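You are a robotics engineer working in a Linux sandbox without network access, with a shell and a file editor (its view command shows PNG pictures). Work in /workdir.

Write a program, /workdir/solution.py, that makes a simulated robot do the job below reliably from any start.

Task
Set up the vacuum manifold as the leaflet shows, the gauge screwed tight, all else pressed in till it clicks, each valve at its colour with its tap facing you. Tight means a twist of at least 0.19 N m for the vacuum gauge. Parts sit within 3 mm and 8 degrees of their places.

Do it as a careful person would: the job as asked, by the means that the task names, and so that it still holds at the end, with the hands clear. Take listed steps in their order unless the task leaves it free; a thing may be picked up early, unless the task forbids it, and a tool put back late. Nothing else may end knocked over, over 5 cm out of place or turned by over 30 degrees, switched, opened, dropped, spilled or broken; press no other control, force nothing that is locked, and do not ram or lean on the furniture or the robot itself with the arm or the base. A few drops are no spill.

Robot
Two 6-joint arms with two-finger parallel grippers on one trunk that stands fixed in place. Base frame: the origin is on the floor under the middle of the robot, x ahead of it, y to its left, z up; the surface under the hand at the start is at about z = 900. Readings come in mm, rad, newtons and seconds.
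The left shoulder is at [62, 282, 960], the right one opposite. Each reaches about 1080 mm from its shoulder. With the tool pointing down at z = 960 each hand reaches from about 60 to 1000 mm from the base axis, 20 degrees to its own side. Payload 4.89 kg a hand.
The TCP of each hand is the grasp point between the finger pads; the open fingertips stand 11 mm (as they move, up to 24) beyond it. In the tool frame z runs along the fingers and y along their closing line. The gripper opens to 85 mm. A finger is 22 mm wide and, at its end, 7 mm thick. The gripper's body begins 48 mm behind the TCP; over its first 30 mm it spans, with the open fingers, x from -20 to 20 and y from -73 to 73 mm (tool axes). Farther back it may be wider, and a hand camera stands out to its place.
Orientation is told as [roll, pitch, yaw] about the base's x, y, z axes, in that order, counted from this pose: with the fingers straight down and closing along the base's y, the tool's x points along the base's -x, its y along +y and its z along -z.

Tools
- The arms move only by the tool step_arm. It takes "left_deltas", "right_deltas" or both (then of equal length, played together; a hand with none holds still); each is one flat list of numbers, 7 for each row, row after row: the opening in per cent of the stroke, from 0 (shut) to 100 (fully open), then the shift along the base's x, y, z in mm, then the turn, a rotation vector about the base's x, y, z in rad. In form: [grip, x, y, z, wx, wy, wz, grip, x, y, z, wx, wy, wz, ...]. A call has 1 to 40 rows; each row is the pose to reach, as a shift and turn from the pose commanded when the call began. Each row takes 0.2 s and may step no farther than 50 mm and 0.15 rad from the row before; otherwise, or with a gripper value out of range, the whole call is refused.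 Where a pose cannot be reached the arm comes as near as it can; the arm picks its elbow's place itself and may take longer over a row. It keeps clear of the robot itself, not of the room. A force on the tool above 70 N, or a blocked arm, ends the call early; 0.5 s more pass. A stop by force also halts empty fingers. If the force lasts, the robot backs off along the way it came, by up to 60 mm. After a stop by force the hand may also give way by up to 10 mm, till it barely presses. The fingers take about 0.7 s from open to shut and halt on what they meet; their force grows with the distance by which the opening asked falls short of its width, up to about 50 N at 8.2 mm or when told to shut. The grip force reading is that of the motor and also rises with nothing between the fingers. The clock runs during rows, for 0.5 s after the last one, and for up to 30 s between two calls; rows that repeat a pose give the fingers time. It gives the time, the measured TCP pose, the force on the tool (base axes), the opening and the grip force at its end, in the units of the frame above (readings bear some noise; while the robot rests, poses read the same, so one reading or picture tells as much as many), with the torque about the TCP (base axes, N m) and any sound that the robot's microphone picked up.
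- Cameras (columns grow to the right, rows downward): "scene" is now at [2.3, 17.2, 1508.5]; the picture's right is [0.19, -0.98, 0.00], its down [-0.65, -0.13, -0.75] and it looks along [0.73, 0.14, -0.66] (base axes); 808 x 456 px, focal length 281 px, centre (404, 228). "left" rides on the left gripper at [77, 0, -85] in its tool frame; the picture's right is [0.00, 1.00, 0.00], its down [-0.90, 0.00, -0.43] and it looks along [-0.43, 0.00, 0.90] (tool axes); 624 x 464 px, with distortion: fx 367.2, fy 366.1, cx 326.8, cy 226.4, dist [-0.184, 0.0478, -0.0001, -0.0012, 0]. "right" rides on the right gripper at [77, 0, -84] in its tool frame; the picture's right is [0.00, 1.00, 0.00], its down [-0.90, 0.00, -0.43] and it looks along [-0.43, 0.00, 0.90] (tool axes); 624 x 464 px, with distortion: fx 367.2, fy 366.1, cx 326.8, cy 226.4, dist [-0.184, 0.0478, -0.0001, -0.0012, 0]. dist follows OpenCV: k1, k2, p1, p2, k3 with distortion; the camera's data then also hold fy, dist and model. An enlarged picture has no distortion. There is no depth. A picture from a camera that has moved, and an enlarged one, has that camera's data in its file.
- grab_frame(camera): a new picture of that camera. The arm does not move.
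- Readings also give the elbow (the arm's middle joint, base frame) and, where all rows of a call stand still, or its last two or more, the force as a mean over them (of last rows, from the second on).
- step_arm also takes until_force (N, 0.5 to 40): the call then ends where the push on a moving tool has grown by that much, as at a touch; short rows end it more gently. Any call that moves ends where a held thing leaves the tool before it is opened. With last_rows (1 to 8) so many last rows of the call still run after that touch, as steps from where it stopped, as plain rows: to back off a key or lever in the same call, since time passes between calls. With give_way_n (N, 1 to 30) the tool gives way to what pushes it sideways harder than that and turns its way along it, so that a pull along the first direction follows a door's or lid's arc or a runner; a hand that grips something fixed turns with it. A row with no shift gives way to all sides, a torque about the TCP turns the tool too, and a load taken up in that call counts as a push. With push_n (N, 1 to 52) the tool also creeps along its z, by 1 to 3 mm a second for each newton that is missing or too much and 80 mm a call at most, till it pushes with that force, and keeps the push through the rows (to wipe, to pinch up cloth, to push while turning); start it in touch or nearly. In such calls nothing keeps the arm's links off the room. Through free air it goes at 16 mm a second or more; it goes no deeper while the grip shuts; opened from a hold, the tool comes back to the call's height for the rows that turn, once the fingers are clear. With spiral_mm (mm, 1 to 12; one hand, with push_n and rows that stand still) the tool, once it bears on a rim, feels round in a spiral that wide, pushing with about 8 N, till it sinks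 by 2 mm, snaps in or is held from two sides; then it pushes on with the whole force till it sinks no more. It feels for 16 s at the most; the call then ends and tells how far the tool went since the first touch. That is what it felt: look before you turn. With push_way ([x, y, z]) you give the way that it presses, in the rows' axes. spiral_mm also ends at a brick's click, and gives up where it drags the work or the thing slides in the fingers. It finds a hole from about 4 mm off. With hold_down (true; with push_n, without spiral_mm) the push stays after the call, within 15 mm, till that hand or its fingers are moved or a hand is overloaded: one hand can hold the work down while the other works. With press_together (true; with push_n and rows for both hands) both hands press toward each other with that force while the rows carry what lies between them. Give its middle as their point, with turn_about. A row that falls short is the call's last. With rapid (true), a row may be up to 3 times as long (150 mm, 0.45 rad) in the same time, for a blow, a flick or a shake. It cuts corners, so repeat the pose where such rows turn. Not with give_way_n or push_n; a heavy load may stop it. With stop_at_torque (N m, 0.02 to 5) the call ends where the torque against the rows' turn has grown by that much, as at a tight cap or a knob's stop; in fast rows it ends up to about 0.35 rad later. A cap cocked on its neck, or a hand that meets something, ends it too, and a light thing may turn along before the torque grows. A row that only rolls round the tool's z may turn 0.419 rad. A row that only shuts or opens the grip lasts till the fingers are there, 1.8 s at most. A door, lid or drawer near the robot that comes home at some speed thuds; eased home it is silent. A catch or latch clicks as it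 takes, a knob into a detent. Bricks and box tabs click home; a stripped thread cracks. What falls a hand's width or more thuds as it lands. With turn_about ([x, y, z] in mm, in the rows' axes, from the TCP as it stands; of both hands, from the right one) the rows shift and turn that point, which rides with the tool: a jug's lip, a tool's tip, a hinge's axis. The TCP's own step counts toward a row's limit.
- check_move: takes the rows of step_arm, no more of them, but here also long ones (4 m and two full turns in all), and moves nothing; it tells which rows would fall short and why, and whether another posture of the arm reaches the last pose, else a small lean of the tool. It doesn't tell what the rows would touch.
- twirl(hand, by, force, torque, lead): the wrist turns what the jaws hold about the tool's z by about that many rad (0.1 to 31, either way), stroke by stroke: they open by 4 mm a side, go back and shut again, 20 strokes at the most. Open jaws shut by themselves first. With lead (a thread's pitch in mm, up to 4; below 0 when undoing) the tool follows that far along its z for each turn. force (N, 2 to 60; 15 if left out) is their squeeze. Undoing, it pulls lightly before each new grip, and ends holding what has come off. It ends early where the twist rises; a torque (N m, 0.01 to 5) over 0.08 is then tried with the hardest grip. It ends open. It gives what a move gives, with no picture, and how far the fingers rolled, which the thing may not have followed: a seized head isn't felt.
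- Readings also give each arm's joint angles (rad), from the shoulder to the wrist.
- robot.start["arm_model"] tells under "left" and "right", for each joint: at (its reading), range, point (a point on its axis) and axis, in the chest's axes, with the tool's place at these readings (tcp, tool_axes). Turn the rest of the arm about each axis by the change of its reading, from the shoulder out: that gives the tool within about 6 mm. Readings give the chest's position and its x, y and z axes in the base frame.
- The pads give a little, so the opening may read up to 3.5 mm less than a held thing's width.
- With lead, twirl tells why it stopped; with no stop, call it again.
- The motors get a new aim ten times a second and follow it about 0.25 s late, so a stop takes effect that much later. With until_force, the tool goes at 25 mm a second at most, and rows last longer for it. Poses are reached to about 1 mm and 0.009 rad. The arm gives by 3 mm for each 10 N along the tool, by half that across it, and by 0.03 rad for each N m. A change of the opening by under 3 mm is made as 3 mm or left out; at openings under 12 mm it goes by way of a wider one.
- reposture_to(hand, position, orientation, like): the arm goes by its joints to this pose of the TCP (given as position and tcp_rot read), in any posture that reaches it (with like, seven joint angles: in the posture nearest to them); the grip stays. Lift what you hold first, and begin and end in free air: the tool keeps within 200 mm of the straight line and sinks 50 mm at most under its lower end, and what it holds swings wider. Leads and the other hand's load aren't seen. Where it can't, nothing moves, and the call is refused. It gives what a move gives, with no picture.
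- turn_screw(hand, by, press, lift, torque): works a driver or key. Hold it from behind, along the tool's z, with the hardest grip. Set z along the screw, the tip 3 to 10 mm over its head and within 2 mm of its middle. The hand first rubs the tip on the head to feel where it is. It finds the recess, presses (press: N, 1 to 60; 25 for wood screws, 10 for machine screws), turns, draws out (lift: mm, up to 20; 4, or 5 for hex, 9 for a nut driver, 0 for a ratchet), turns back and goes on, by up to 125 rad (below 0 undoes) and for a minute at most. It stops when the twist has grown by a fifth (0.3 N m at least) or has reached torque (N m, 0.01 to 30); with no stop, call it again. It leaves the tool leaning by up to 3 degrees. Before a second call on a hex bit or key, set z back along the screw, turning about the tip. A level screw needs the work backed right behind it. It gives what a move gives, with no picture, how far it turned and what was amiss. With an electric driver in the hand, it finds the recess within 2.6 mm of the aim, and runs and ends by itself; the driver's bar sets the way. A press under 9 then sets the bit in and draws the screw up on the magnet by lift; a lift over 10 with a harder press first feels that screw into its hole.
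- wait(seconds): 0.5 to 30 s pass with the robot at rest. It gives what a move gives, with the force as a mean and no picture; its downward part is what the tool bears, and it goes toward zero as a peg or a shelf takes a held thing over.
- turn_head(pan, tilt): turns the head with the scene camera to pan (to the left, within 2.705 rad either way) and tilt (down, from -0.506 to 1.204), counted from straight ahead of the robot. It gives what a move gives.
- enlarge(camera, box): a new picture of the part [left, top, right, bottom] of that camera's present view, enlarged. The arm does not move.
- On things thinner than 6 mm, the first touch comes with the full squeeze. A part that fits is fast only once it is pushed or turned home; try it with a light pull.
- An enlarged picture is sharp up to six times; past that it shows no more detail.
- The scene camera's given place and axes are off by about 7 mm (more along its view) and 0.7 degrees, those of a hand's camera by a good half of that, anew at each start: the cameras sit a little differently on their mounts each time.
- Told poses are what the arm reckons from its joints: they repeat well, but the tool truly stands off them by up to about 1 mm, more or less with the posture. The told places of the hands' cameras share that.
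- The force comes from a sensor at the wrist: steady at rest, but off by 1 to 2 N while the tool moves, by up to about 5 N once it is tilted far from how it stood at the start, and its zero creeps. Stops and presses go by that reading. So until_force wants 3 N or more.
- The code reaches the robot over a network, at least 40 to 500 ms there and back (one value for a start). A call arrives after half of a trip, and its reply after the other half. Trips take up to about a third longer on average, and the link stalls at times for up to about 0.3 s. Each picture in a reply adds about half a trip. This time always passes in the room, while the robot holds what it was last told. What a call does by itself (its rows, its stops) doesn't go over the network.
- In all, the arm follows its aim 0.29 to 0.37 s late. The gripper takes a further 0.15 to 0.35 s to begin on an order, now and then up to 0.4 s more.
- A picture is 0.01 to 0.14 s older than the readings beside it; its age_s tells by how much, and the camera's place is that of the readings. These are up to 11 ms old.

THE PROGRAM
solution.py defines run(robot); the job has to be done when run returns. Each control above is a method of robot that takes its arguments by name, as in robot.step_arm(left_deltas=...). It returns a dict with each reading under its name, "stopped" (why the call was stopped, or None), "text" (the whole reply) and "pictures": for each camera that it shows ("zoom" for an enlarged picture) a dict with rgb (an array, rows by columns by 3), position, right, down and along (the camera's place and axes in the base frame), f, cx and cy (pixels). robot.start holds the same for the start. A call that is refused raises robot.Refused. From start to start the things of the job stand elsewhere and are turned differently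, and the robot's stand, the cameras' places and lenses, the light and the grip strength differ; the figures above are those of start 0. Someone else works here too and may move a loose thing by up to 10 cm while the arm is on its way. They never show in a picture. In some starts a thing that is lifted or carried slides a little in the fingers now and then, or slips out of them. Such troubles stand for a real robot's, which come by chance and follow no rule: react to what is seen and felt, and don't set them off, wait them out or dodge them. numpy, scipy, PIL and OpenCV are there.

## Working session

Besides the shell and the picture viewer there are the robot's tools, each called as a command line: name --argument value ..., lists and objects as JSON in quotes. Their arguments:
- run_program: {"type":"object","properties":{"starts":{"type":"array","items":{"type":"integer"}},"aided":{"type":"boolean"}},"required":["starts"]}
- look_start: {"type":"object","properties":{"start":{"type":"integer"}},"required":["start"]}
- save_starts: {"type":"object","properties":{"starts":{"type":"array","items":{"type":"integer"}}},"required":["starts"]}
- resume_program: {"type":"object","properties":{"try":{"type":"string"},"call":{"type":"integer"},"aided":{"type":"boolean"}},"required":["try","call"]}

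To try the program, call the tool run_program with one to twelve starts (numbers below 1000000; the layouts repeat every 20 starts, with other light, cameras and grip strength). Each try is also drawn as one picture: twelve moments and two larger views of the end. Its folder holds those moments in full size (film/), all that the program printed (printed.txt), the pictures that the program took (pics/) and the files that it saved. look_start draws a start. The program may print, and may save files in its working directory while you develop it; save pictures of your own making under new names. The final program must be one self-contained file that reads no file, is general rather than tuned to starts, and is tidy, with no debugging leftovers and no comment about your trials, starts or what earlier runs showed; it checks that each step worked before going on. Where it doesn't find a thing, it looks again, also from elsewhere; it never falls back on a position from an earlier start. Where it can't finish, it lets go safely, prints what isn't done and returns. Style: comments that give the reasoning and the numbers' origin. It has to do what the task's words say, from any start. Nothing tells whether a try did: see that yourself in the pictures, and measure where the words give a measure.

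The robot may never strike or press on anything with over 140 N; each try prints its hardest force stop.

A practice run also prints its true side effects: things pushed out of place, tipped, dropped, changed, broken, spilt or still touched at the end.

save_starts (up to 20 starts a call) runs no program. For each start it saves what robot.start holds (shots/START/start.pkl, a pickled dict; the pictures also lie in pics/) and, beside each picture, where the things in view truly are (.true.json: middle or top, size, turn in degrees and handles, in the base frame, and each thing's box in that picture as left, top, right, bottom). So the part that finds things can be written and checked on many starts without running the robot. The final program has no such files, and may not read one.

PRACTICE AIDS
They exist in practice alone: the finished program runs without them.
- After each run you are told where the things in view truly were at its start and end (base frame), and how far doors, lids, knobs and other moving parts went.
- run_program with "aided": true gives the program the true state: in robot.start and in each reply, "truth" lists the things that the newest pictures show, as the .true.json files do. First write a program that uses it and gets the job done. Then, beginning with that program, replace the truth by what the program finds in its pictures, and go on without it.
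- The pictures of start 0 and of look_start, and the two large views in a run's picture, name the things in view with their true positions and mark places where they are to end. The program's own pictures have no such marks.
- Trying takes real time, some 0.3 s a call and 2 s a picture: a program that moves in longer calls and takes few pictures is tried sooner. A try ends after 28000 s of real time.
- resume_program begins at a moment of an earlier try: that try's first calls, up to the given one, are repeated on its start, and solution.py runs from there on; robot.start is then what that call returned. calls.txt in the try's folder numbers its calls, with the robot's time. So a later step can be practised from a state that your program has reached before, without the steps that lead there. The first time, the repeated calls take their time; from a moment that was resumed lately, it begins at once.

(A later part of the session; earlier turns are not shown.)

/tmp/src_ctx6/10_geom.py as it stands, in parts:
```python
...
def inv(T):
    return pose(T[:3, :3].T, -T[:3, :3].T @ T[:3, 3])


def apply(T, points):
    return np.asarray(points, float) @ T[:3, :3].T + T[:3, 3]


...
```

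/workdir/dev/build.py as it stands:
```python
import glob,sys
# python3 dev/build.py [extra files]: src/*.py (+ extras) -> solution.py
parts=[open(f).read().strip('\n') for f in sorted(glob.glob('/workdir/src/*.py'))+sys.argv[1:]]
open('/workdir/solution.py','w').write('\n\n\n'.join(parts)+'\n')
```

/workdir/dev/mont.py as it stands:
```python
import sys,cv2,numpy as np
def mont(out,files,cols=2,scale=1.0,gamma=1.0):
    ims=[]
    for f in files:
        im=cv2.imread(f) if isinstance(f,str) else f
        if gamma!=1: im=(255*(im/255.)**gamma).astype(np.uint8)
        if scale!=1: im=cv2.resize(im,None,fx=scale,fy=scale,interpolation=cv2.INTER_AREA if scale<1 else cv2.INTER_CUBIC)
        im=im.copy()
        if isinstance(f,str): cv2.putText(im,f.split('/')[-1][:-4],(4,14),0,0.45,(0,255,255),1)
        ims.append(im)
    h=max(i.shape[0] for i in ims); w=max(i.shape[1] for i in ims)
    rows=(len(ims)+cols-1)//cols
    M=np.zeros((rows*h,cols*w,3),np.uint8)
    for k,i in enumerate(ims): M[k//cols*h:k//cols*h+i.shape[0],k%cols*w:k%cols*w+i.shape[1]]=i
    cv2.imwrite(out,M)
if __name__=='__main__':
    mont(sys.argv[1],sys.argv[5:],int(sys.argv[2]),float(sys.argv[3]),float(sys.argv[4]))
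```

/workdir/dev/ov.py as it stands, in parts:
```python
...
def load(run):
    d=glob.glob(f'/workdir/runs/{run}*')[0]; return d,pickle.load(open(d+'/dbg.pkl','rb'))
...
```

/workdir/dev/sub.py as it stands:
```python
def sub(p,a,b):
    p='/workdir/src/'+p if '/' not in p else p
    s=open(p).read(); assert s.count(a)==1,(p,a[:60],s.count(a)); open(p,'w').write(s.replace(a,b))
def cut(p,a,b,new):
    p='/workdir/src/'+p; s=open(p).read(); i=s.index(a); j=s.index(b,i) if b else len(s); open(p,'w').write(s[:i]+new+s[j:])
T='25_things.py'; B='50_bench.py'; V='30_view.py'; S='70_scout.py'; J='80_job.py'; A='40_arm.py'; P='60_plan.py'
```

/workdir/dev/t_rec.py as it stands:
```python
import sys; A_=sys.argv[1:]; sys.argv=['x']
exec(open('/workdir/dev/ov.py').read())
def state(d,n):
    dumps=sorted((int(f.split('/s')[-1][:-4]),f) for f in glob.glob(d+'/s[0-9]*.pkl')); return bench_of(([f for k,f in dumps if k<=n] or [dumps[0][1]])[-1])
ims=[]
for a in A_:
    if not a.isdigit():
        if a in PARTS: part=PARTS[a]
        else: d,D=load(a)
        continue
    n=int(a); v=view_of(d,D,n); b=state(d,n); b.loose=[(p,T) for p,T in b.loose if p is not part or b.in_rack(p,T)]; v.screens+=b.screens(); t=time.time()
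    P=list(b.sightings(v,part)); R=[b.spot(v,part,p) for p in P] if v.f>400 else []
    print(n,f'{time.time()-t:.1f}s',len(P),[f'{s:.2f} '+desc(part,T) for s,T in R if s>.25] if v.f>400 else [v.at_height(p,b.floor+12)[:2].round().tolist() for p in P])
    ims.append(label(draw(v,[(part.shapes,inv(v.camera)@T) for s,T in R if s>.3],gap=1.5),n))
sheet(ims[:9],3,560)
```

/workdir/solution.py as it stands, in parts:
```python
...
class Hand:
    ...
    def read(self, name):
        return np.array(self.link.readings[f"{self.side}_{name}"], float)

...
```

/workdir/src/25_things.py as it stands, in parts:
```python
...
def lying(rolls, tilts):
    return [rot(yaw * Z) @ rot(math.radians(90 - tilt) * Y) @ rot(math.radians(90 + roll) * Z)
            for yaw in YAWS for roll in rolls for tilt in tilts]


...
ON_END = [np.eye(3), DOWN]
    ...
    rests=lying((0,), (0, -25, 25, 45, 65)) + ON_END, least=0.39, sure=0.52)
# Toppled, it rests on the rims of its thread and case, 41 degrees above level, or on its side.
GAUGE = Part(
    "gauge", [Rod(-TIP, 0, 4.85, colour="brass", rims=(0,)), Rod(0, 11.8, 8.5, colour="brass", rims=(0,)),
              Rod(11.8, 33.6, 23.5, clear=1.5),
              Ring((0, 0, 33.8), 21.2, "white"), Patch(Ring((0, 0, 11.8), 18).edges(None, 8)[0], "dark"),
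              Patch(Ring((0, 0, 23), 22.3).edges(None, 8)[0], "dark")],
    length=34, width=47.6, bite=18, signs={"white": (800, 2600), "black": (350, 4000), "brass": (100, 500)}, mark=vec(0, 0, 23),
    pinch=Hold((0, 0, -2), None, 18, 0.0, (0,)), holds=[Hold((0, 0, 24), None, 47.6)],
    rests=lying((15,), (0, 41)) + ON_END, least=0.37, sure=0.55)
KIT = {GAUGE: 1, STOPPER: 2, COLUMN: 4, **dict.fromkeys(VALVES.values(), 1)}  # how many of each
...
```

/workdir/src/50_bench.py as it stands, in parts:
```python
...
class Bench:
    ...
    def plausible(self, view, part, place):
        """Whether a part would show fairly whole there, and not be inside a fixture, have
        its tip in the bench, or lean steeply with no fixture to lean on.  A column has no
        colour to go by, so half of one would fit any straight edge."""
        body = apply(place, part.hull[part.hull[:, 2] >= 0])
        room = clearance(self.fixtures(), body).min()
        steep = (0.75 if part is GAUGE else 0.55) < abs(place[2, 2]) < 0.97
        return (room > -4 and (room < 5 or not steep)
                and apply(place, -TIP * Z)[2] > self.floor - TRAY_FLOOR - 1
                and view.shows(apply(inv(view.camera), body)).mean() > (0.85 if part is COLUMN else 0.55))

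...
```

View /workdir/v/a.png

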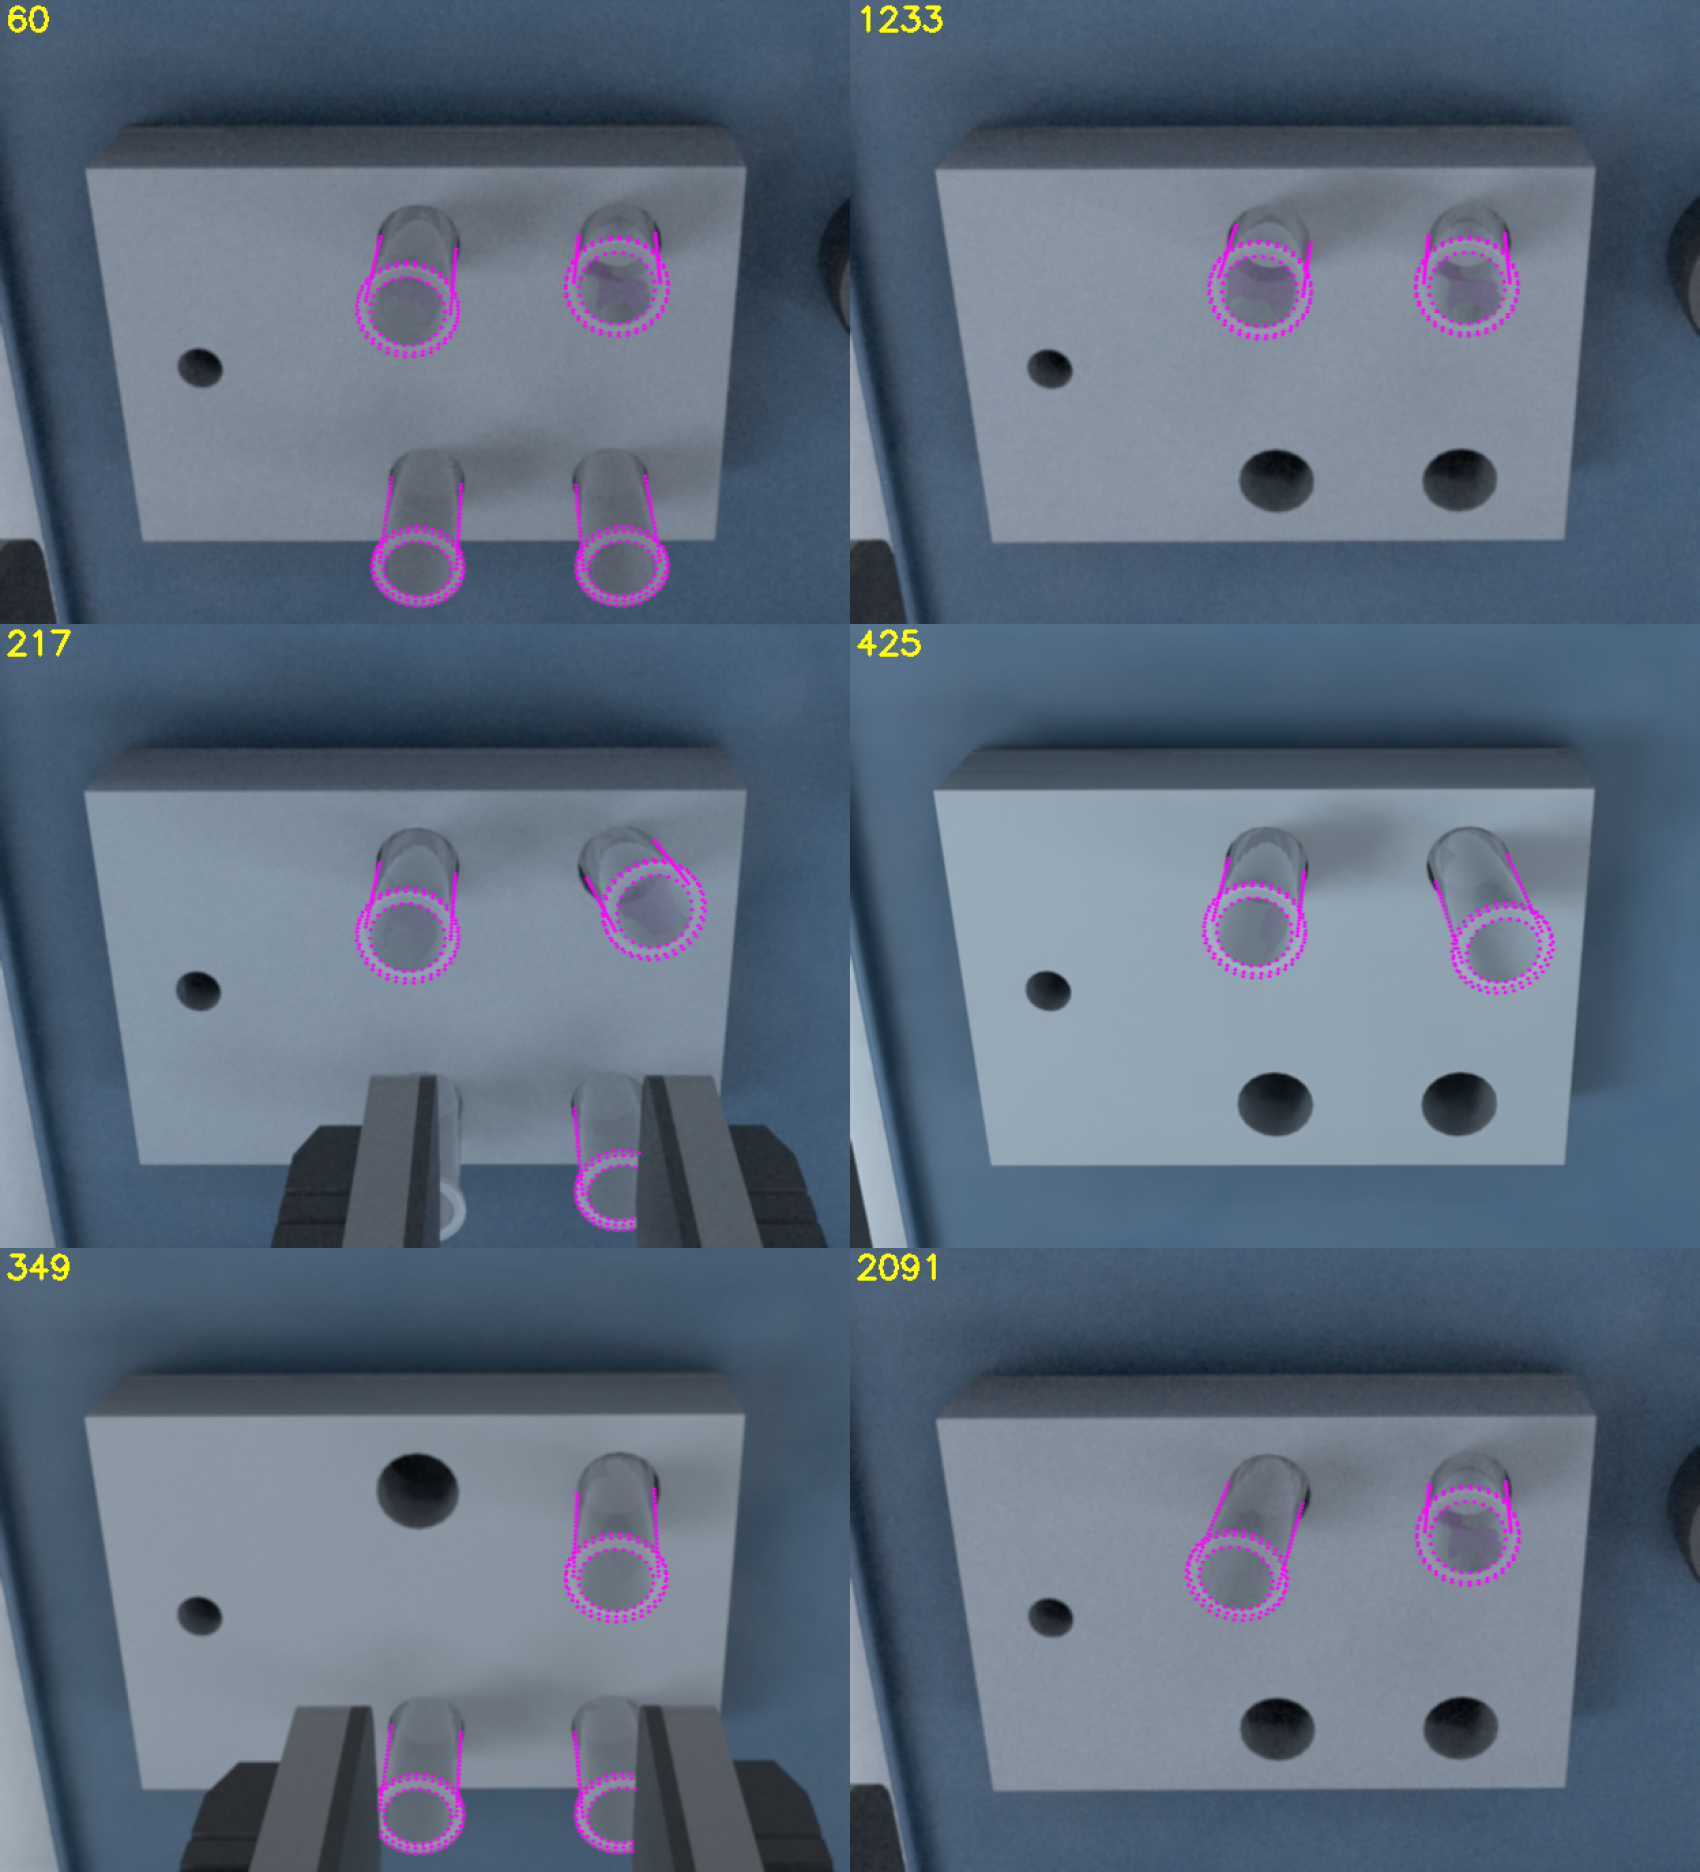

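```bash
cd /workdir && python3 dev/build.py dev/wrap.py dev/x9.py && python3 -c "import ast;ast.parse(open('solution.py').read())" && python3 -m pyflakes solution.py 2>&1 | head; df -h /workdir | tail -1
```

```text
python3.13: No module named pyflakes
/dev/vda        252G  4.9G   77G   7% /
```

run_program --starts '[0,2,4,6]' --aided true

```text
start 0: the program ran to its end; ended at 3604 s after 1249 calls; force stops 2, the hardest at 70 N; side effects: none; picture: runs/028_start0/film.png
truly, at the start (base frame, mm): vacuum gauge middle [657.0, -248.0, 950.0], turned -90.0 degrees; luer stopper middle [635.0, 515.0, 911.0], turned 25.0 degrees; luer stopper middle [709.0, 73.0, 911.0], turned -106.0 degrees; red luer valve middle [661.0, 306.0, 912.0], turned -45.0 degrees; yellow luer valve middle [617.0, 465.0, 931.0], turned -90.0 degrees; green luer valve middle [687.0, 465.0, 931.0], turned -90.0 degrees; blue luer valve middle [557.0, 349.0, 912.0], turned 72.0 degrees; binding column middle [622.0, -140.0, 942.0], turned -90.0 degrees; binding column middle [622.0, -190.0, 942.0], turned -90.0 degrees; binding column middle [692.0, -140.0, 942.0], turned -90.0 degrees; binding column middle [692.0, -190.0, 942.0], turned -90.0 degrees; vacuum manifold middle [607.0, 108.0, 934.0], turned -90.0 degrees; valve holder middle [657.0, 410.0, 912.0], turned -90.0 degrees; manifold tray middle [657.0, 110.0, 906.0], turned -90.0 degrees
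truly, at the end (base frame, mm): vacuum gauge middle [612.0, -4.0, 977.0], turned 61.0 degrees; luer stopper middle [612.0, 165.0, 969.0], turned -99.0 degrees; luer stopper middle [612.0, 45.0, 969.0], turned -107.0 degrees; red luer valve middle [607.0, 245.0, 976.0], turned -87.0 degrees; yellow luer valve middle [607.0, 205.0, 975.0], turned -89.0 degrees; green luer valve middle [607.0, 125.0, 976.0], turned -92.0 degrees; blue luer valve middle [607.0, 85.0, 976.0], turned -88.0 degrees; binding column middle [615.0, -133.0, 952.0], turned -79.0 degrees; binding column middle [611.0, 125.0, 1022.0], turned -89.0 degrees; binding column middle [612.0, 205.0, 1022.0], turned -119.0 degrees; binding column middle [611.0, 245.0, 1022.0], turned -75.0 degrees; valve holder middle [657.0, 410.0, 912.0], turned -90.0 degrees; column holder middle [657.0, -190.0, 921.0], turned -90.0 degrees; vacuum manifold middle [608.0, 108.0, 934.0], turned -90.0 degrees
truly, parts that move: rear unit fourth drawer slides from 0 (shut) to 300 (open) mm: 0 at the start, 0 to 0 on the way, 0 at the end; film box flap turns from 0 (shut) to 120 (open) degrees: 16 at the start, 16 to 16 on the way, 16 at the end
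795 2150.7    !! no column was found
931 2583.5    !! no column was found
1064 3016.3    !! no column was found
1202 3463.8    !! no column was found
1248 3592.8    !! the column isn't where it was
Not done the column on valve 5
cpu 1160

start 2: the program ran to its end; ended at 4848 s after 2385 calls; force stops 0; side effects: none; picture: runs/028_start2/film.png
truly, at the start (base frame, mm): vacuum gauge middle [807.0, -248.0, 950.0], turned -90.0 degrees; luer stopper middle [897.0, 372.0, 911.0], turned 74.0 degrees; luer stopper middle [835.0, 73.0, 911.0], turned -40.0 degrees; red luer valve middle [819.0, 316.0, 912.0], turned -135.0 degrees; yellow luer valve middle [679.0, 452.0, 912.0], turned -21.0 degrees; green luer valve middle [814.0, 505.0, 912.0], turned -112.0 degrees; blue luer valve middle [728.0, 367.0, 912.0], turned 83.0 degrees; binding column middle [772.0, -140.0, 942.0], turned -90.0 degrees; binding column middle [772.0, -190.0, 942.0], turned -90.0 degrees; binding column middle [842.0, -140.0, 942.0], turned -90.0 degrees; binding column middle [842.0, -190.0, 942.0], turned -90.0 degrees; column holder middle [807.0, -190.0, 921.0], turned -90.0 degrees; vacuum manifold middle [757.0, 108.0, 934.0], turned -90.0 degrees
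truly, at the end (base frame, mm): vacuum gauge middle [820.0, -86.0, 925.0], turned -153.0 degrees; luer stopper middle [761.0, 45.0, 969.0], turned -106.0 degrees; luer stopper middle [761.0, 165.0, 969.0], turned -94.0 degrees; red luer valve middle [757.0, 245.0, 975.0], turned -90.0 degrees; yellow luer valve middle [757.0, 205.0, 976.0], turned -90.0 degrees; green luer valve middle [757.0, 125.0, 976.0], turned -88.0 degrees; blue luer valve middle [757.0, 85.0, 976.0], turned -87.0 degrees; binding column middle [761.0, 85.0, 1022.0], turned -112.0 degrees; binding column middle [762.0, 125.0, 1022.0], turned -88.0 degrees; binding column middle [761.0, 205.0, 1022.0], turned -45.0 degrees; binding column middle [761.0, 245.0, 1022.0], turned -59.0 degrees
truly, parts that move: rear unit fourth drawer slides from 0 (shut) to 300 (open) mm: 0 at the start, 0 to 0 on the way, 0 at the end; film box flap turns from 0 (shut) to 120 (open) degrees: 16 at the start, 16 to 16 on the way, 16 at the end; spray bottle trigger turns from 0 (shut) to 22 (open) degrees: -0 at the start, -0 to -0 on the way, -0 at the end
853 1770.7    !! no gauge was found
1072 2236.2    !! no gauge was found
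Not done the gauge
1426 2955.7   !! the right arm was stopped: INJECTED
1778 3604.7    !! no column was found
2091 4253.9    !! no column was found
cpu 2811

start 4: the program ran to its end; ended at 999 s after 501 calls; force stops 0; side effects: none; picture: runs/028_start4/film.png
truly, at the start (base frame, mm): vacuum gauge middle [707.0, -298.0, 950.0], turned -90.0 degrees; luer stopper middle [827.0, 0.0, 911.0], turned -125.0 degrees; luer stopper middle [835.0, 359.0, 911.0], turned 136.0 degrees; red luer valve middle [825.0, 294.0, 912.0], turned 1.0 degrees; yellow luer valve middle [681.0, 454.0, 912.0], turned 91.0 degrees; green luer valve middle [812.0, 465.0, 916.0], turned -65.0 degrees; blue luer valve middle [667.0, 360.0, 931.0], turned -90.0 degrees; binding column middle [672.0, -190.0, 942.0], turned -90.0 degrees; binding column middle [672.0, -240.0, 942.0], turned -90.0 degrees; binding column middle [742.0, -190.0, 942.0], turned -90.0 degrees; binding column middle [742.0, -240.0, 942.0], turned -90.0 degrees; valve holder middle [707.0, 360.0, 912.0], turned -90.0 degrees; vacuum manifold middle [657.0, 58.0, 934.0], turned -90.0 degrees; column holder middle [707.0, -240.0, 921.0], turned -90.0 degrees
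truly, at the end (base frame, mm): vacuum gauge middle [660.0, -54.0, 977.0], turned -87.0 degrees; luer stopper middle [661.0, 115.0, 969.0], turned -101.0 degrees; luer stopper middle [660.0, -5.0, 969.0], turned -54.0 degrees; red luer valve middle [657.0, 195.0, 975.0], turned -88.0 degrees; yellow luer valve middle [656.0, 155.0, 975.0], turned -88.0 degrees; green luer valve middle [656.0, 75.0, 975.0], turned -90.0 degrees; blue luer valve middle [656.0, 35.0, 976.0], turned -89.0 degrees; binding column middle [661.0, 195.0, 1022.0], turned -90.0 degrees; binding column middle [660.0, 35.0, 1022.0], turned -61.0 degrees; binding column middle [660.0, 75.0, 1022.0], turned -74.0 degrees; binding column middle [661.0, 155.0, 1022.0], turned -120.0 degrees; valve holder middle [707.0, 360.0, 912.0], turned -90.0 degrees; column holder middle [707.0, -240.0, 921.0], turned -90.0 degrees
truly, parts that move: rear unit fourth drawer slides from 0 (shut) to 300 (open) mm: 0 at the start, 0 to 0 on the way, 0 at the end
 50   79.0   !! the right arm was stopped: INJECTED
440  899.5   !! the right arm was stopped: INJECTED
cpu 81

start 6: the program ran to its end; ended at 1360 s after 628 calls; force stops 0; side effects: none; picture: runs/028_start6/film.png
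truly, at the start (base frame, mm): vacuum gauge middle [707.0, -298.0, 950.0], turned -90.0 degrees; luer stopper middle [580.0, 365.0, 911.0], turned -143.0 degrees; luer stopper middle [831.0, 326.0, 911.0], turned -14.0 degrees; red luer valve middle [778.0, 387.0, 912.0], turned 175.0 degrees; yellow luer valve middle [632.0, 466.0, 916.0], turned -64.0 degrees; green luer valve middle [758.0, 452.0, 912.0], turned 112.0 degrees; blue luer valve middle [624.0, 299.0, 912.0], turned 148.0 degrees; binding column middle [672.0, -190.0, 942.0], turned -90.0 degrees; binding column middle [672.0, -240.0, 942.0], turned -90.0 degrees; binding column middle [742.0, -190.0, 942.0], turned -90.0 degrees; binding column middle [742.0, -240.0, 942.0], turned -90.0 degrees; vacuum manifold middle [657.0, 58.0, 934.0], turned -90.0 degrees; column holder middle [707.0, -240.0, 921.0], turned -90.0 degrees
truly, at the end (base frame, mm): vacuum gauge middle [662.0, -54.0, 977.0], turned -140.0 degrees; luer stopper middle [662.0, -5.0, 969.0], turned -101.0 degrees; luer stopper middle [661.0, 115.0, 969.0], turned -79.0 degrees; red luer valve middle [657.0, 195.0, 975.0], turned -88.0 degrees; yellow luer valve middle [657.0, 155.0, 975.0], turned -90.0 degrees; green luer valve middle [657.0, 75.0, 976.0], turned -88.0 degrees; blue luer valve middle [657.0, 35.0, 975.0], turned -88.0 degrees; binding column middle [662.0, 35.0, 1022.0], turned -37.0 degrees; binding column middle [661.0, 75.0, 1022.0], turned -89.0 degrees; binding column middle [661.0, 155.0, 1022.0], turned -30.0 degrees; binding column middle [661.0, 195.0, 1022.0], turned -90.0 degrees; valve holder middle [707.0, 360.0, 912.0], turned -90.0 degrees; column holder middle [707.0, -240.0, 921.0], turned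 -90.0 degrees
truly, parts that move: rear unit fourth drawer slides from 0 (shut) to 300 (open) mm: 0 at the start, 0 to 0 on the way, 0 at the end; film box flap turns from 0 (shut) to 120 (open) degrees: 16 at the start, 16 to 16 on the way, 16 at the end
 48   90.0   !! the right arm was stopped: INJECTED
481 1055.7   !! the manifold isn't where it was
518 1123.5   !! the right arm was stopped: INJECTED
600 1309.2   !! the manifold isn't where it was
cpu 164
```

```bash
cd /workdir && for s in 0 4 6; do echo == $s; n=$(grep -n "STEP the stopper in port 3 0" runs/028_start$s/log.txt | cut -d: -f1); head -$n runs/028_start$s/log.txt | grep -E "STEP|!!|INJECT|load w|home|entered|twirl|twist|take |lay_down|hand_over|touch|shut" | cut -c1-200 | tail -32; done
```

```text
== 0
 38   53.9 STEP the gauge 0 ['col[ 693 -190  942]t0', 'col[ 693 -139  942]t0', 'col[ 623 -139  942]t0', 'col[ 623 -190  942]t0', 'gau[ 658 -248  950]t0', 'sto[710  74 911]t90', 'sto[636 516 911]t91', 
 38   53.9    take right gauge  
 45  100.0       shut right 47.6 49.7 [ 0.  -0.1  0.7]
 48  107.7   INJECT gauge carry [ 611.6   -2.9 1035.9]
 48  107.7   !! the right arm was stopped: INJECTED
With the gauge: the right arm was stopped: INJECTED.
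 48  107.7 STEP the gauge 1 ['col[ 693 -190  942]t0', 'col[ 693 -139  942]t0', 'col[ 623 -139  942]t0', 'col[ 623 -190  942]t0', 'sto[710  74 911]t90', 'sto[636 516 911]t91', 'yel[623 466 932]t1', 're
 49  110.2    shut right 0.0 38.3 [ 0.2 -0.8  0. ]
 86  161.9   take right gauge  
 92  204.2      shut right 17.9 49.8 [0.1 0.4 0.1]
 93  206.9   hand_over
 96  216.1      load w17.7 [ 2.26  0.21 19.25] axis [ 1.   -0.02  0.03] tap [-0.01 -0.96 -0.29]
100  230.2      shut left 47.3 49.9 [1.1 2.  0.1]
106  243.9     load w47.3 [ 2.97 -0.19 38.26] axis [-0.07  0.01 -1.  ] tap [-0.29 -0.96  0.01]
107  243.9    home [ 610.52   -4.39 1002.67]
109  250.2     . step_arm left stopped in row 9 (left hand): touch; the commanded pose now lies on the row [] [611.0, -4.5, 1007.1] [0.7, -0.4, 1.0]
109  250.2    entered [ 0.48 -0.11  4.43] [ 0.7 -0.4  1. ]
114  359.1     . twirl left the twist at the wrist rose to the torque asked for [] [611.6, -3.6, 1004.6] [0.0, 0.0, 0.3]
115  361.8      shut left 47.6 49.5 [ 0.  -0.1 -0.1]
137  395.2     twist 0.52 [ 611.5   -3.6 1004.7]
140  397.5 STEP the stopper in port 3 0 ['gre[693 466 932]t1', 'blu[560 354 912]t92', 'col[ 693 -190  943]t0', 'col[ 693 -140  943]t0', 'col[ 622 -142  942]t9', 'col[ 623 -190  942]t0', 'sto[636 514 9
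== 4
 41   39.0 STEP the gauge 0 ['col[ 743 -189  942]t0', 'col[ 743 -240  942]t0', 'col[ 673 -189  941]t0', 'col[ 673 -240  941]t0', 'gau[ 708 -298  950]t0', 'sto[828   0 911]t91', 'sto[836 360 911]t89', 
 41   39.0    take right gauge  
 48   75.3       shut right 47.6 61.0 [0.2 0.4 0.7]
 50   79.0   INJECT gauge lift [ 707.4 -297.8 1035.6]
 50   79.0   !! the right arm was stopped: INJECTED
With the gauge: the right arm was stopped: INJECTED.
 50   79.0 STEP the gauge 1 ['col[ 743 -189  942]t0', 'col[ 743 -240  942]t0', 'col[ 673 -189  941]t0', 'col[ 673 -240  941]t0', 'sto[828   0 911]t91', 'sto[836 360 911]t89', 'blu[672 360 932]t1', 'gr
 51   80.6    shut right 0.0 48.4 [ 0.6  0.2 -0.2]
 73  103.8    take right gauge  
 80  122.9       shut right 47.6 58.9 [-0.2  0.2  0.6]
 84  129.7     load w47.6 [-0.24  0.08 37.16] axis [ 0.   -0.01 -1.  ] tap [-0.97  0.25 -0.  ]
 85  129.7    home [ 660.76  -53.59 1000.4 ]
 87  133.8     . step_arm right stopped in row 9 (right hand): touch; the commanded pose now lies on the ro [] [660.3, -53.7, 1005.0] [0.6, 0.2, 0.5]
 87  133.8    entered [-0.46 -0.11  4.6 ] [0.6 0.2 0.5]
 90  238.3     . twirl right the twist at the wrist rose to the torque asked for [] [659.6, -53.4, 1004.4] [0.2, 0.8, 0.3]
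 91  240.6      shut right 47.6 59.8 [0.2 0.6 0.2]
115  266.9     twist 0.51 [ 659.3  -53.2 1004.5]
118  268.8 STEP the stopper in port 3 0 ['sto[828   0 911]t91', 'col[ 673 -189  941]t0', 'col[ 743 -239  941]t0', 'col[ 742 -189  942]t0', 'col[ 673 -239  941]t0', 'blu[672 360 931]t1', 'sto[834 359 9
== 6
 38   43.0 STEP the gauge 0 ['col[ 743 -241  943]t1', 'col[ 743 -191  943]t0', 'col[ 673 -191  943]t1', 'col[ 673 -241  943]t1', 'gau[ 708 -299  952]t0', 'sto[831 325 911]t90', 'red[773 387 912]t92', 
 38   43.0    take right gauge  
 45   83.4       shut right 47.7 47.8 [-0.6  0.2  0.6]
 48   90.0   INJECT gauge carry [ 660.7  -55.6 1035.2]
 48   90.0   !! the right arm was stopped: INJECTED
With the gauge: the right arm was stopped: INJECTED.
 48   90.0 STEP the gauge 1 ['col[ 743 -241  943]t1', 'col[ 743 -191  943]t0', 'col[ 673 -191  943]t1', 'col[ 673 -241  943]t1', 'sto[831 325 911]t90', 'red[773 387 912]t92', 'gre[757 456 911]t91', 'y
 49   92.0    shut right 0.0 39.3 [ 0.2 -0.2  0.6]
 92  136.9   take left gauge  
100  186.1      shut left 47.7 48.1 [ 1.2 -0.2  2.4]
101  188.4   lay_down left
108  204.3    take right gauge  
116  227.3       shut right 47.4 48.5 [ 0.4 -1.3 -1.9]
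120  234.1     load w47.4 [-0.19 -0.3  38.14] axis [ 0.02  0.01 -1.  ] tap [0.26 0.97 0.01]
121  234.1    home [ 661.24  -54.29 1002.34]
123  238.6     . step_arm right stopped in row 8 (right hand): touch; the commanded pose now lies on the ro [] [661.9, -54.1, 1007.6] [0.8, 0.5, 0.1]
123  238.6    entered [0.66 0.19 5.26] [0.8 0.5 0.1]
126  341.6     . twirl right the twist at the wrist rose to the torque asked for [] [661.7, -54.4, 1006.6] [1.0, 0.1, 0.8]
127  343.9      shut right 47.7 48.4 [ 1.1 -0.2  0.2]
147  367.8     twist 0.45 [ 661.6  -54.4 1006.8]
150  369.8 STEP the stopper in port 3 0 ['sto[831 325 911]t90', 'yel[632 463 913]t96', 'col[ 743 -241  943]t0', 'col[ 742 -191  943]t0', 'col[ 673 -191  943]t1', 'col[ 673 -241  943]t0', 'red[773 387 
```

```bash
cd /workdir && python3 - <<'E'
import pickle,glob
for d in sorted(glob.glob('/workdir/runs/02[78]*')):
    D=pickle.load(open(d+'/dbg.pkl','rb')); last=None; out=[]
    for e in D['views']:
        for t in e['truth'] or []:
            if 'gauge' in t['name']:
                k=(round(t['centre'][2]/2)*2,round(t['yaw']/4)*4,t.get('tilt'))
                if k!=last: out.append(f"{e['n']}:z{t['centre'][2]:.0f} y{t['yaw']:.0f} t{t.get('tilt')}"); last=k
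    print(d[-10:],*out[-6:],sep=' | ')
E
```

```text
027_start0 | 3:z950 y-90 t0 | 80:z995 y-88 t1 | 110:z977 y-88 t0
027_start1 | 3:z950 y-90 t0 | 76:z995 y-88 t1 | 113:z977 y-88 t0
027_start2 | 3:z950 y-90 t0 | 52:z925 y77 t180
027_start3 | 6:z950 y-90 t0 | 52:z950 y-91 t0 | 82:z996 y-92 t0 | 114:z977 y-92 t0
027_start5 | 3:z950 y-90 t0 | 49:z950 y-93 t0 | 79:z995 y-93 t0 | 112:z977 y-93 t0
027_start7 | 3:z950 y-90 t0 | 55:z925 y-94 t0 | 97:z995 y-94 t2 | 126:z977 y-94 t0
028_start0 | 3:z950 y-90 t0 | 52:z928 y-144 t91 | 96:z1071 y72 t47 | 106:z995 y61 t1 | 139:z977 y61 t0
028_start2 | 1256:z934 y-157 t151 | 1268:z934 y-156 t152 | 1306:z934 y-156 t153 | 1318:z933 y-156 t154 | 1359:z933 y-156 t155 | 1372:z925 y-153 t180
028_start4 | 3:z950 y-90 t0 | 84:z995 y-87 t0 | 117:z977 y-87 t0
028_start6 | 3:z950 y-90 t0 | 52:z921 y-153 t48 | 108:z917 y-152 t49 | 120:z994 y-141 t1 | 149:z977 y-141 t0
```

```bash
cd /workdir && n=$(grep -n "STEP the column on valve 4 0" runs/028_start0/log.txt | cut -d: -f1); tail -n +$n runs/028_start0/log.txt | grep -E "STEP|!!|INJECT|load w|home|entered|press|take |lay_down|hand_over|touch|shut|find_again|stopped" | cut -c1-210 | head -60
```

```text
482 1211.0 STEP the column on valve 4 0 ['col[ 622 -141  942]t10', 'col[ 623 -190  942]t0']
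482 1211.0    take right column  
488 1226.7       shut right 18.7 50.5 [-1.4 -1.1  0.8]
491 1235.0   INJECT column carry [ 615.7  -30.7 1106.8]
491 1235.0   !! the right arm was stopped: INJECTED
With the column on valve 4: the right arm was stopped: INJECTED.
491 1235.0 STEP the column on valve 4 1 ['col[ 623 -190  942]t0']
492 1237.9    shut right 0.0 37.0 [-0.1 -0.5 -0.1]
547 1412.7    take right column  
553 1427.3       shut right 18.5 49.7 [-1.4  0.4 -0.3]
557 1436.2     load w18.5 [-0.31 -0.41 62.16] axis [-0.    0.01 -1.  ] tap [-0.97  0.26  0.01]
558 1436.2    home [ 610.86  124.8  1058.25]
560 1443.1     . step_arm right stopped in row 11 (right hand): touch; the commanded pose now lies on the r [] [610.5, 125.3, 1059.1] [-0.6, 0.5, 1.1]
560 1443.1   press_home right 
565 1451.5     press column 0.8:6 -0.3:11* -0.3:16 -0.4:23 -0.4:-1
565 1451.5    entered [-0.16  0.4  -0.45] [-0.1 -0.5 -0.7]
569 1455.7 STEP the column on valve 5 0 []
646 1700.3    !! no column was found
646 1700.3 STEP the column on valve 5 1 []
795 2150.7    !! no column was found
795 2150.7 STEP the column on valve 5 2 []
931 2583.5    !! no column was found
931 2583.5 STEP the column on valve 5 3 []
1064 3016.3    !! no column was found
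1064 3016.3 STEP the column on valve 5 4 []
1202 3463.8    !! no column was found
1202 3463.8 STEP the column on valve 5 5 []
1245 3575.8   take left column  
1248 3592.8    !! the column isn't where it was
```

```bash
cd /workdir && n=$(grep -n "STEP the stopper in port 3 0" runs/028_start2/log.txt | cut -d: -f1); head -$n runs/028_start2/log.txt | grep -E "STEP|!!|INJECT|load w|home|entered|press|take |lay_down|hand_over|touch|shut|find_again|stopped|spot.*gau|grasp" | cut -c1-150 | head -70
```

```text
 38   40.5 STEP the gauge 0 ['col[ 842 -191  942]t0', 'col[ 842 -140  942]t0', 'col[ 772 -191  942]t0', 'col[ 772 -140  942]t0', 'gau[ 807 -249  951]t
 38   40.5      grasp right c0.03 w47.6 lean0 yaw-15 [ 807.34 -248.66  975.87] 0.0s
 38   40.5    take right gauge  
 38   40.5       grasp right c0.03 w47.6 lean0 yaw-15 [ 807.34 -248.66  975.87] 0.0s
 41   76.4       grasp right c0.00 w47.6 lean0 yaw-15 [ 807.25 -248.22  975.9 ] 0.0s
 45   84.7       shut right 47.7 58.3 [0.1 0.5 0.3]
 48   91.1   INJECT gauge carry [ 761.    -4.4 1034.8]
 48   91.1   !! the right arm was stopped: INJECTED
With the gauge: the right arm was stopped: INJECTED.
 48   91.1 STEP the gauge 1 ['col[ 842 -191  942]t0', 'col[ 842 -140  942]t0', 'col[ 772 -191  942]t0', 'col[ 772 -140  942]t0', 'blu[728 371 911]t92'
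 49   93.4    shut right 0.0 47.5 [0.  0.2 0. ]
253  500.6      spot 0.32 gau[802 -95 922]t50
254  500.6      spot 0.38 gau[809 -96 922]t50
257  500.6      grasp right None 0.0s
257  500.6      grasp right None 0.0s
257  500.6      grasp left None 0.0s
257  500.6      grasp left None 0.0s
257  500.6     grasp right None 0.0s
257  500.6     grasp left c0.54 w47.6 lean11 yaw80 [805.92 -86.19 945.06] 0.1s
257  500.6   take left gauge  
257  500.6      grasp left c0.54 w47.6 lean11 yaw80 [805.92 -86.19 945.06] 0.1s
261  522.3    !! the gauge isn't where it was
261  522.3 STEP the gauge 2 ['col[ 842 -190  943]t0', 'col[ 773 -140  942]t1', 'col[ 842 -140  943]t0', 'col[ 773 -191  942]t0', 'gre[811 501 911]t90'
455  900.5      spot 0.30 gau[800 -96 922]t50
456  900.5      spot 0.37 gau[809 -96 922]t50
462  919.0    !! no gauge was found
462  919.0 STEP the gauge 3 ['col[ 842 -191  943]t0', 'col[ 842 -141  943]t0', 'col[ 773 -141  942]t1', 'col[ 772 -191  942]t0', 'gre[811 502 911]t90'
652 1309.3    !! no gauge was found
652 1309.3 STEP the gauge 4 ['sto[834  71 911]t90', 'col[ 842 -190  943]t0', 'col[ 842 -140  943]t0', 'col[ 773 -140  942]t1', 'col[ 772 -190  942]t0'
847 1751.9      spot 0.37 gau[809 -96 922]t50
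848 1751.9      spot 0.37 gau[809 -96 922]t50
853 1770.7    !! no gauge was found
853 1770.7 STEP the gauge 5 ['sto[834  71 911]t90', 'col[ 842 -191  942]t0', 'col[ 842 -140  942]t0', 'col[ 773 -140  942]t1', 'col[ 773 -191  942]t0'
1065 2214.9      spot 0.36 gau[809 -96 922]t50
1066 2214.9      spot 0.36 gau[809 -96 922]t50
1072 2236.2    !! no gauge was found
1073 2244.2 STEP the stopper in port 3 0 ['col[ 842 -190  943]t0', 'col[ 842 -140  943]t0', 'col[ 773 -140  942]t1', 'col[ 772 -190  942]t0', 'gre[811
```

```bash
cd /workdir && python3 - <<'E'
import pickle
for r,nm,lo,hi in(('028_start2','gauge',49,262),('028_start0','column',492,650)):
    D=pickle.load(open(f'/workdir/runs/{r}/dbg.pkl','rb')); exec(open('/workdir/dev/lib.py').read()); out=[]
    for e in D['views']:
        if lo<e['n']<hi:
            for t in e['truth'] or []:
                if nm in t['name'] and 'holder' not in t['name'] and 'tilt' in t and t['tilt']>15: tt=t; c=apply(inv(e['camera']),t['centre']); out.append(f"{e['n']}({c[2]:.0f})")
    print(r,tt,out)
E
```

```text
028_start2 {'name': 'vacuum gauge', 'centre': [831.0, -79.0, 935.0], 'size': [48.0, 48.0, 43.0], 'yaw': -161.0, 'tilt': 140, 'foot_top_z': [898.0, 973.0]} ['52(395)', '53(395)', '56(256)', '57(256)', '59(343)', '60(343)', '63(338)', '64(338)', '65(338)', '66(338)', '67(338)', '68(338)', '69(338)', '70(338)', '71(338)', '74(330)', '75(330)', '76(330)', '77(330)', '78(330)', '79(330)', '80(330)', '81(330)', '82(330)', '83(330)', '84(330)', '85(330)', '86(330)', '87(330)', '88(330)', '91(293)', '92(293)', '93(293)', '94(293)', '95(293)', '96(293)', '97(293)', '99(290)', '100(290)', '101(290)', '102(290)', '103(290)', '104(290)', '105(290)', '106(290)', '108(390)', '109(390)', '110(390)', '111(390)', '112(390)', '113(390)', '114(390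)', '115(390)', '118(296)', '119(296)', '120(296)', '121(296)', '122(296)', '123(296)', '124(296)', '126(342)', '127(342)', '130(294)', '131(294)', '132(294)', '133(294)', '134(294)', '135(294)', '136(294)', '137(294)', '138(294)', '139(294)', '141(291)', '142(291)', '143(291)', '144(291)', '145(291)', '146(291)', '147(291)', '148(291)', '149(291)', '150(291)', '151(291)', '152(291)', '153(291)', '154(291)', '156(390)', '157(390)', '158(390)', '159(390)', '160(390)', '161(390)', '162(390)', '163(390)', '164(390)', '165(390)', '166(390)', '167(390)', '170(296)', '171(296)', '172(296)', '173(296)', '174(296)', '175(296)', '176(296)', '177(296)', '178(296)', '179(296)', '182(381)', '183(381)', '184(381)', '185(381)', '186(381)', '188(518)', '189(518)', '190(518)', '191(518)', '192(518)', '193(518)', '194(518)', '196(397)', '197(397)', '198(397)', '199(397)', '200(397)', '201(397)', '202(397)', '203(397)', '206(260)', '207(260)', '208(260)', '209(260)', '210(260)', '212(177)', '215(230)', '216(230)', '217(230)', '218(230)', '219(230)', '220(230)', '221(230)', '222(230)', '223(230)', '225(78)', '226(78)', '227(78)', '228(78)', '229(78)', '230(78)', '231(78)', '232(78)', '234(233)', '235(233)', '236(233)', '237(233)', '238(233)', '239(233)', '240(233)', '241(233)', '242(233)', '243(233)', '244(233)', '245(233)', '246(233)', '247(233)', '248(233)', '249(233)', '252(349)', '253(349)', '254(349)', '255(349)', '256(349)', '257(349)', '261(171)']
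028_start0 {'name': 'binding column', 'centre': [615.0, -133.0, 952.0], 'size': [19.0, 19.0, 69.0], 'yaw': -79.0, 'tilt': 39, 'foot_top_z': [917.0, 987.0]} ['495(352)', '496(352)', '499(253)', '500(253)', '502(294)', '503(294)', '506(297)', '507(297)', '510(284)', '511(284)', '512(284)', '513(284)', '515(197)', '517(204)', '520(251)', '521(251)', '522(251)', '523(251)', '524(251)', '526(195)', '529(192)', '532(250)', '534(349)', '535(349)', '536(349)', '537(349)', '539(199)', '541(199)', '544(252)', '545(252)', '547(199)', '549(170)', '557(249)', '558(249)', '568(281)', '569(281)', '571(298)', '572(298)', '575(251)', '576(251)', '577(251)', '578(251)', '579(251)', '581(193)', '583(191)', '585(249)', '586(249)', '588(349)', '589(349)', '590(349)', '593(252)', '594(252)', '596(198)', '599(386)', '600(386)', '601(386)', '603(324)', '605(324)', '607(528)', '608(528)', '610(401)', '611(401)', '614(272)', '616(272)', '619(257)', '620(257)', '622(200)', '625(177)', '626(177)', '627(177)', '630(99)', '632(97)', '634(36)', '635(36)', '637(190)', '638(190)', '641(72)', '643(70)', '645(306)', '646(306)', '649(351)']
```

```bash
cd /workdir && python3 dev/ov.py 028_start2 56 64 254 261 028_start0 499 500 549 raw
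```

```text
(no output)
```

View /workdir/v/a.png

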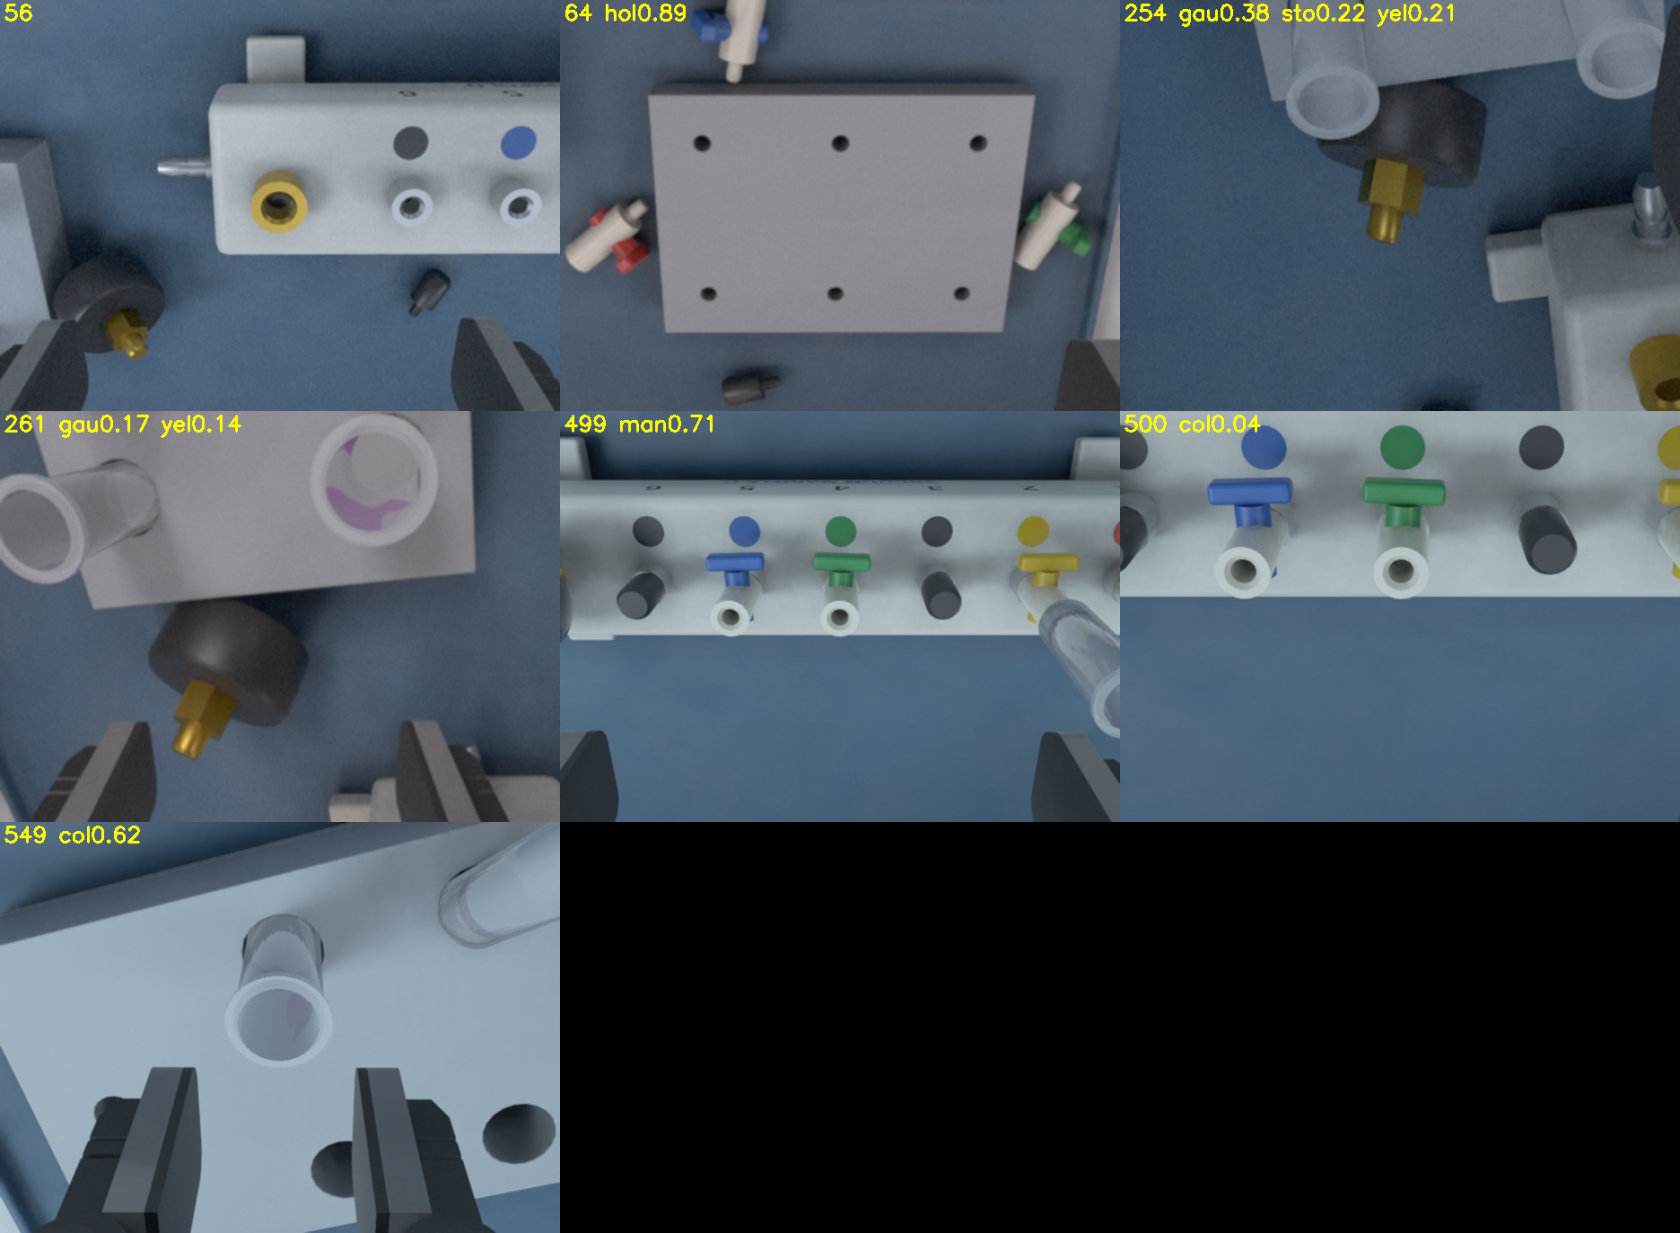

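```bash
cd /workdir && cat > /tmp/e6.py <<'E'
exec(open('/workdir/dev/sub.py').read())
sub(T,'''# Toppled, it rests on the rims of its thread and case, 41 degrees above level, or on its side.
''','''# Toppled, it rests on the rims of its thread and case, 41 degrees above level, or on its
# side; against a fixture it takes any tilt.
''')
sub(T,'rests=lying((15,), (0, 41)) + ON_END','rests=lying((15,), (0, 41, 20, 65, -22, -45, -68)) + ON_END')
sub(B,'''        steep = (0.75 if part is GAUGE else 0.55) < abs(place[2, 2]) < 0.97
''','''        steep = 0.55 < abs(place[2, 2]) < 0.97 and not (part is GAUGE and 0 < place[2, 2] < 0.75)
''')
E
python3 /tmp/e6.py; python3 dev/t_rec.py gauge 028_start2 75 76 77 78 79 80 254 261 455 1065; grep -n "find_rack" runs/028_start0/log.txt | tail -8 | tr '\n' ' '; python3 - <<'E'
import pickle
D=pickle.load(open('/workdir/runs/028_start0/dbg.pkl','rb')); print(sorted({f['n'] for f in D['fits'] if f['who']=='locate' and f['name']=='rack'}))
E
```

```text
75 1.0s 1 []
76 4.2s 3 ['0.46 gau[832 -79 935]t138h-123', '0.47 gau[832 -79 935]t138h-123']
77 4.2s 3 []
78 2.0s 1 []
79 3.2s 2 []
80 0.1s 0 []
254 4.0s 3 ['0.48 gau[831 -77 935]t139h-120']
261 2.1s 2 ['0.47 gau[831 -79 935]t139h-121', '0.47 gau[831 -79 935]t139h-121']
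455 5.2s 4 ['0.46 gau[831 -78 935]t139h-120']
1065 5.7s 4 ['0.49 gau[831 -78 935]t139h-121', '0.48 gau[831 -78 935]t139h-121']
621:702 1858.8    find_rack 680:803 2171.4  find_rack 719:849 2313.2    find_rack 776:939 2604.4  find_rack 808:981 2734.7    find_rack 855:1072 3037.0  find_rack 882:1115 3166.7    find_rack 937:1210 3485.0  find_rack [14, 60, 329, 503, 572, 657, 705, 806, 852, 942, 984, 1075, 1118, 1213]
```

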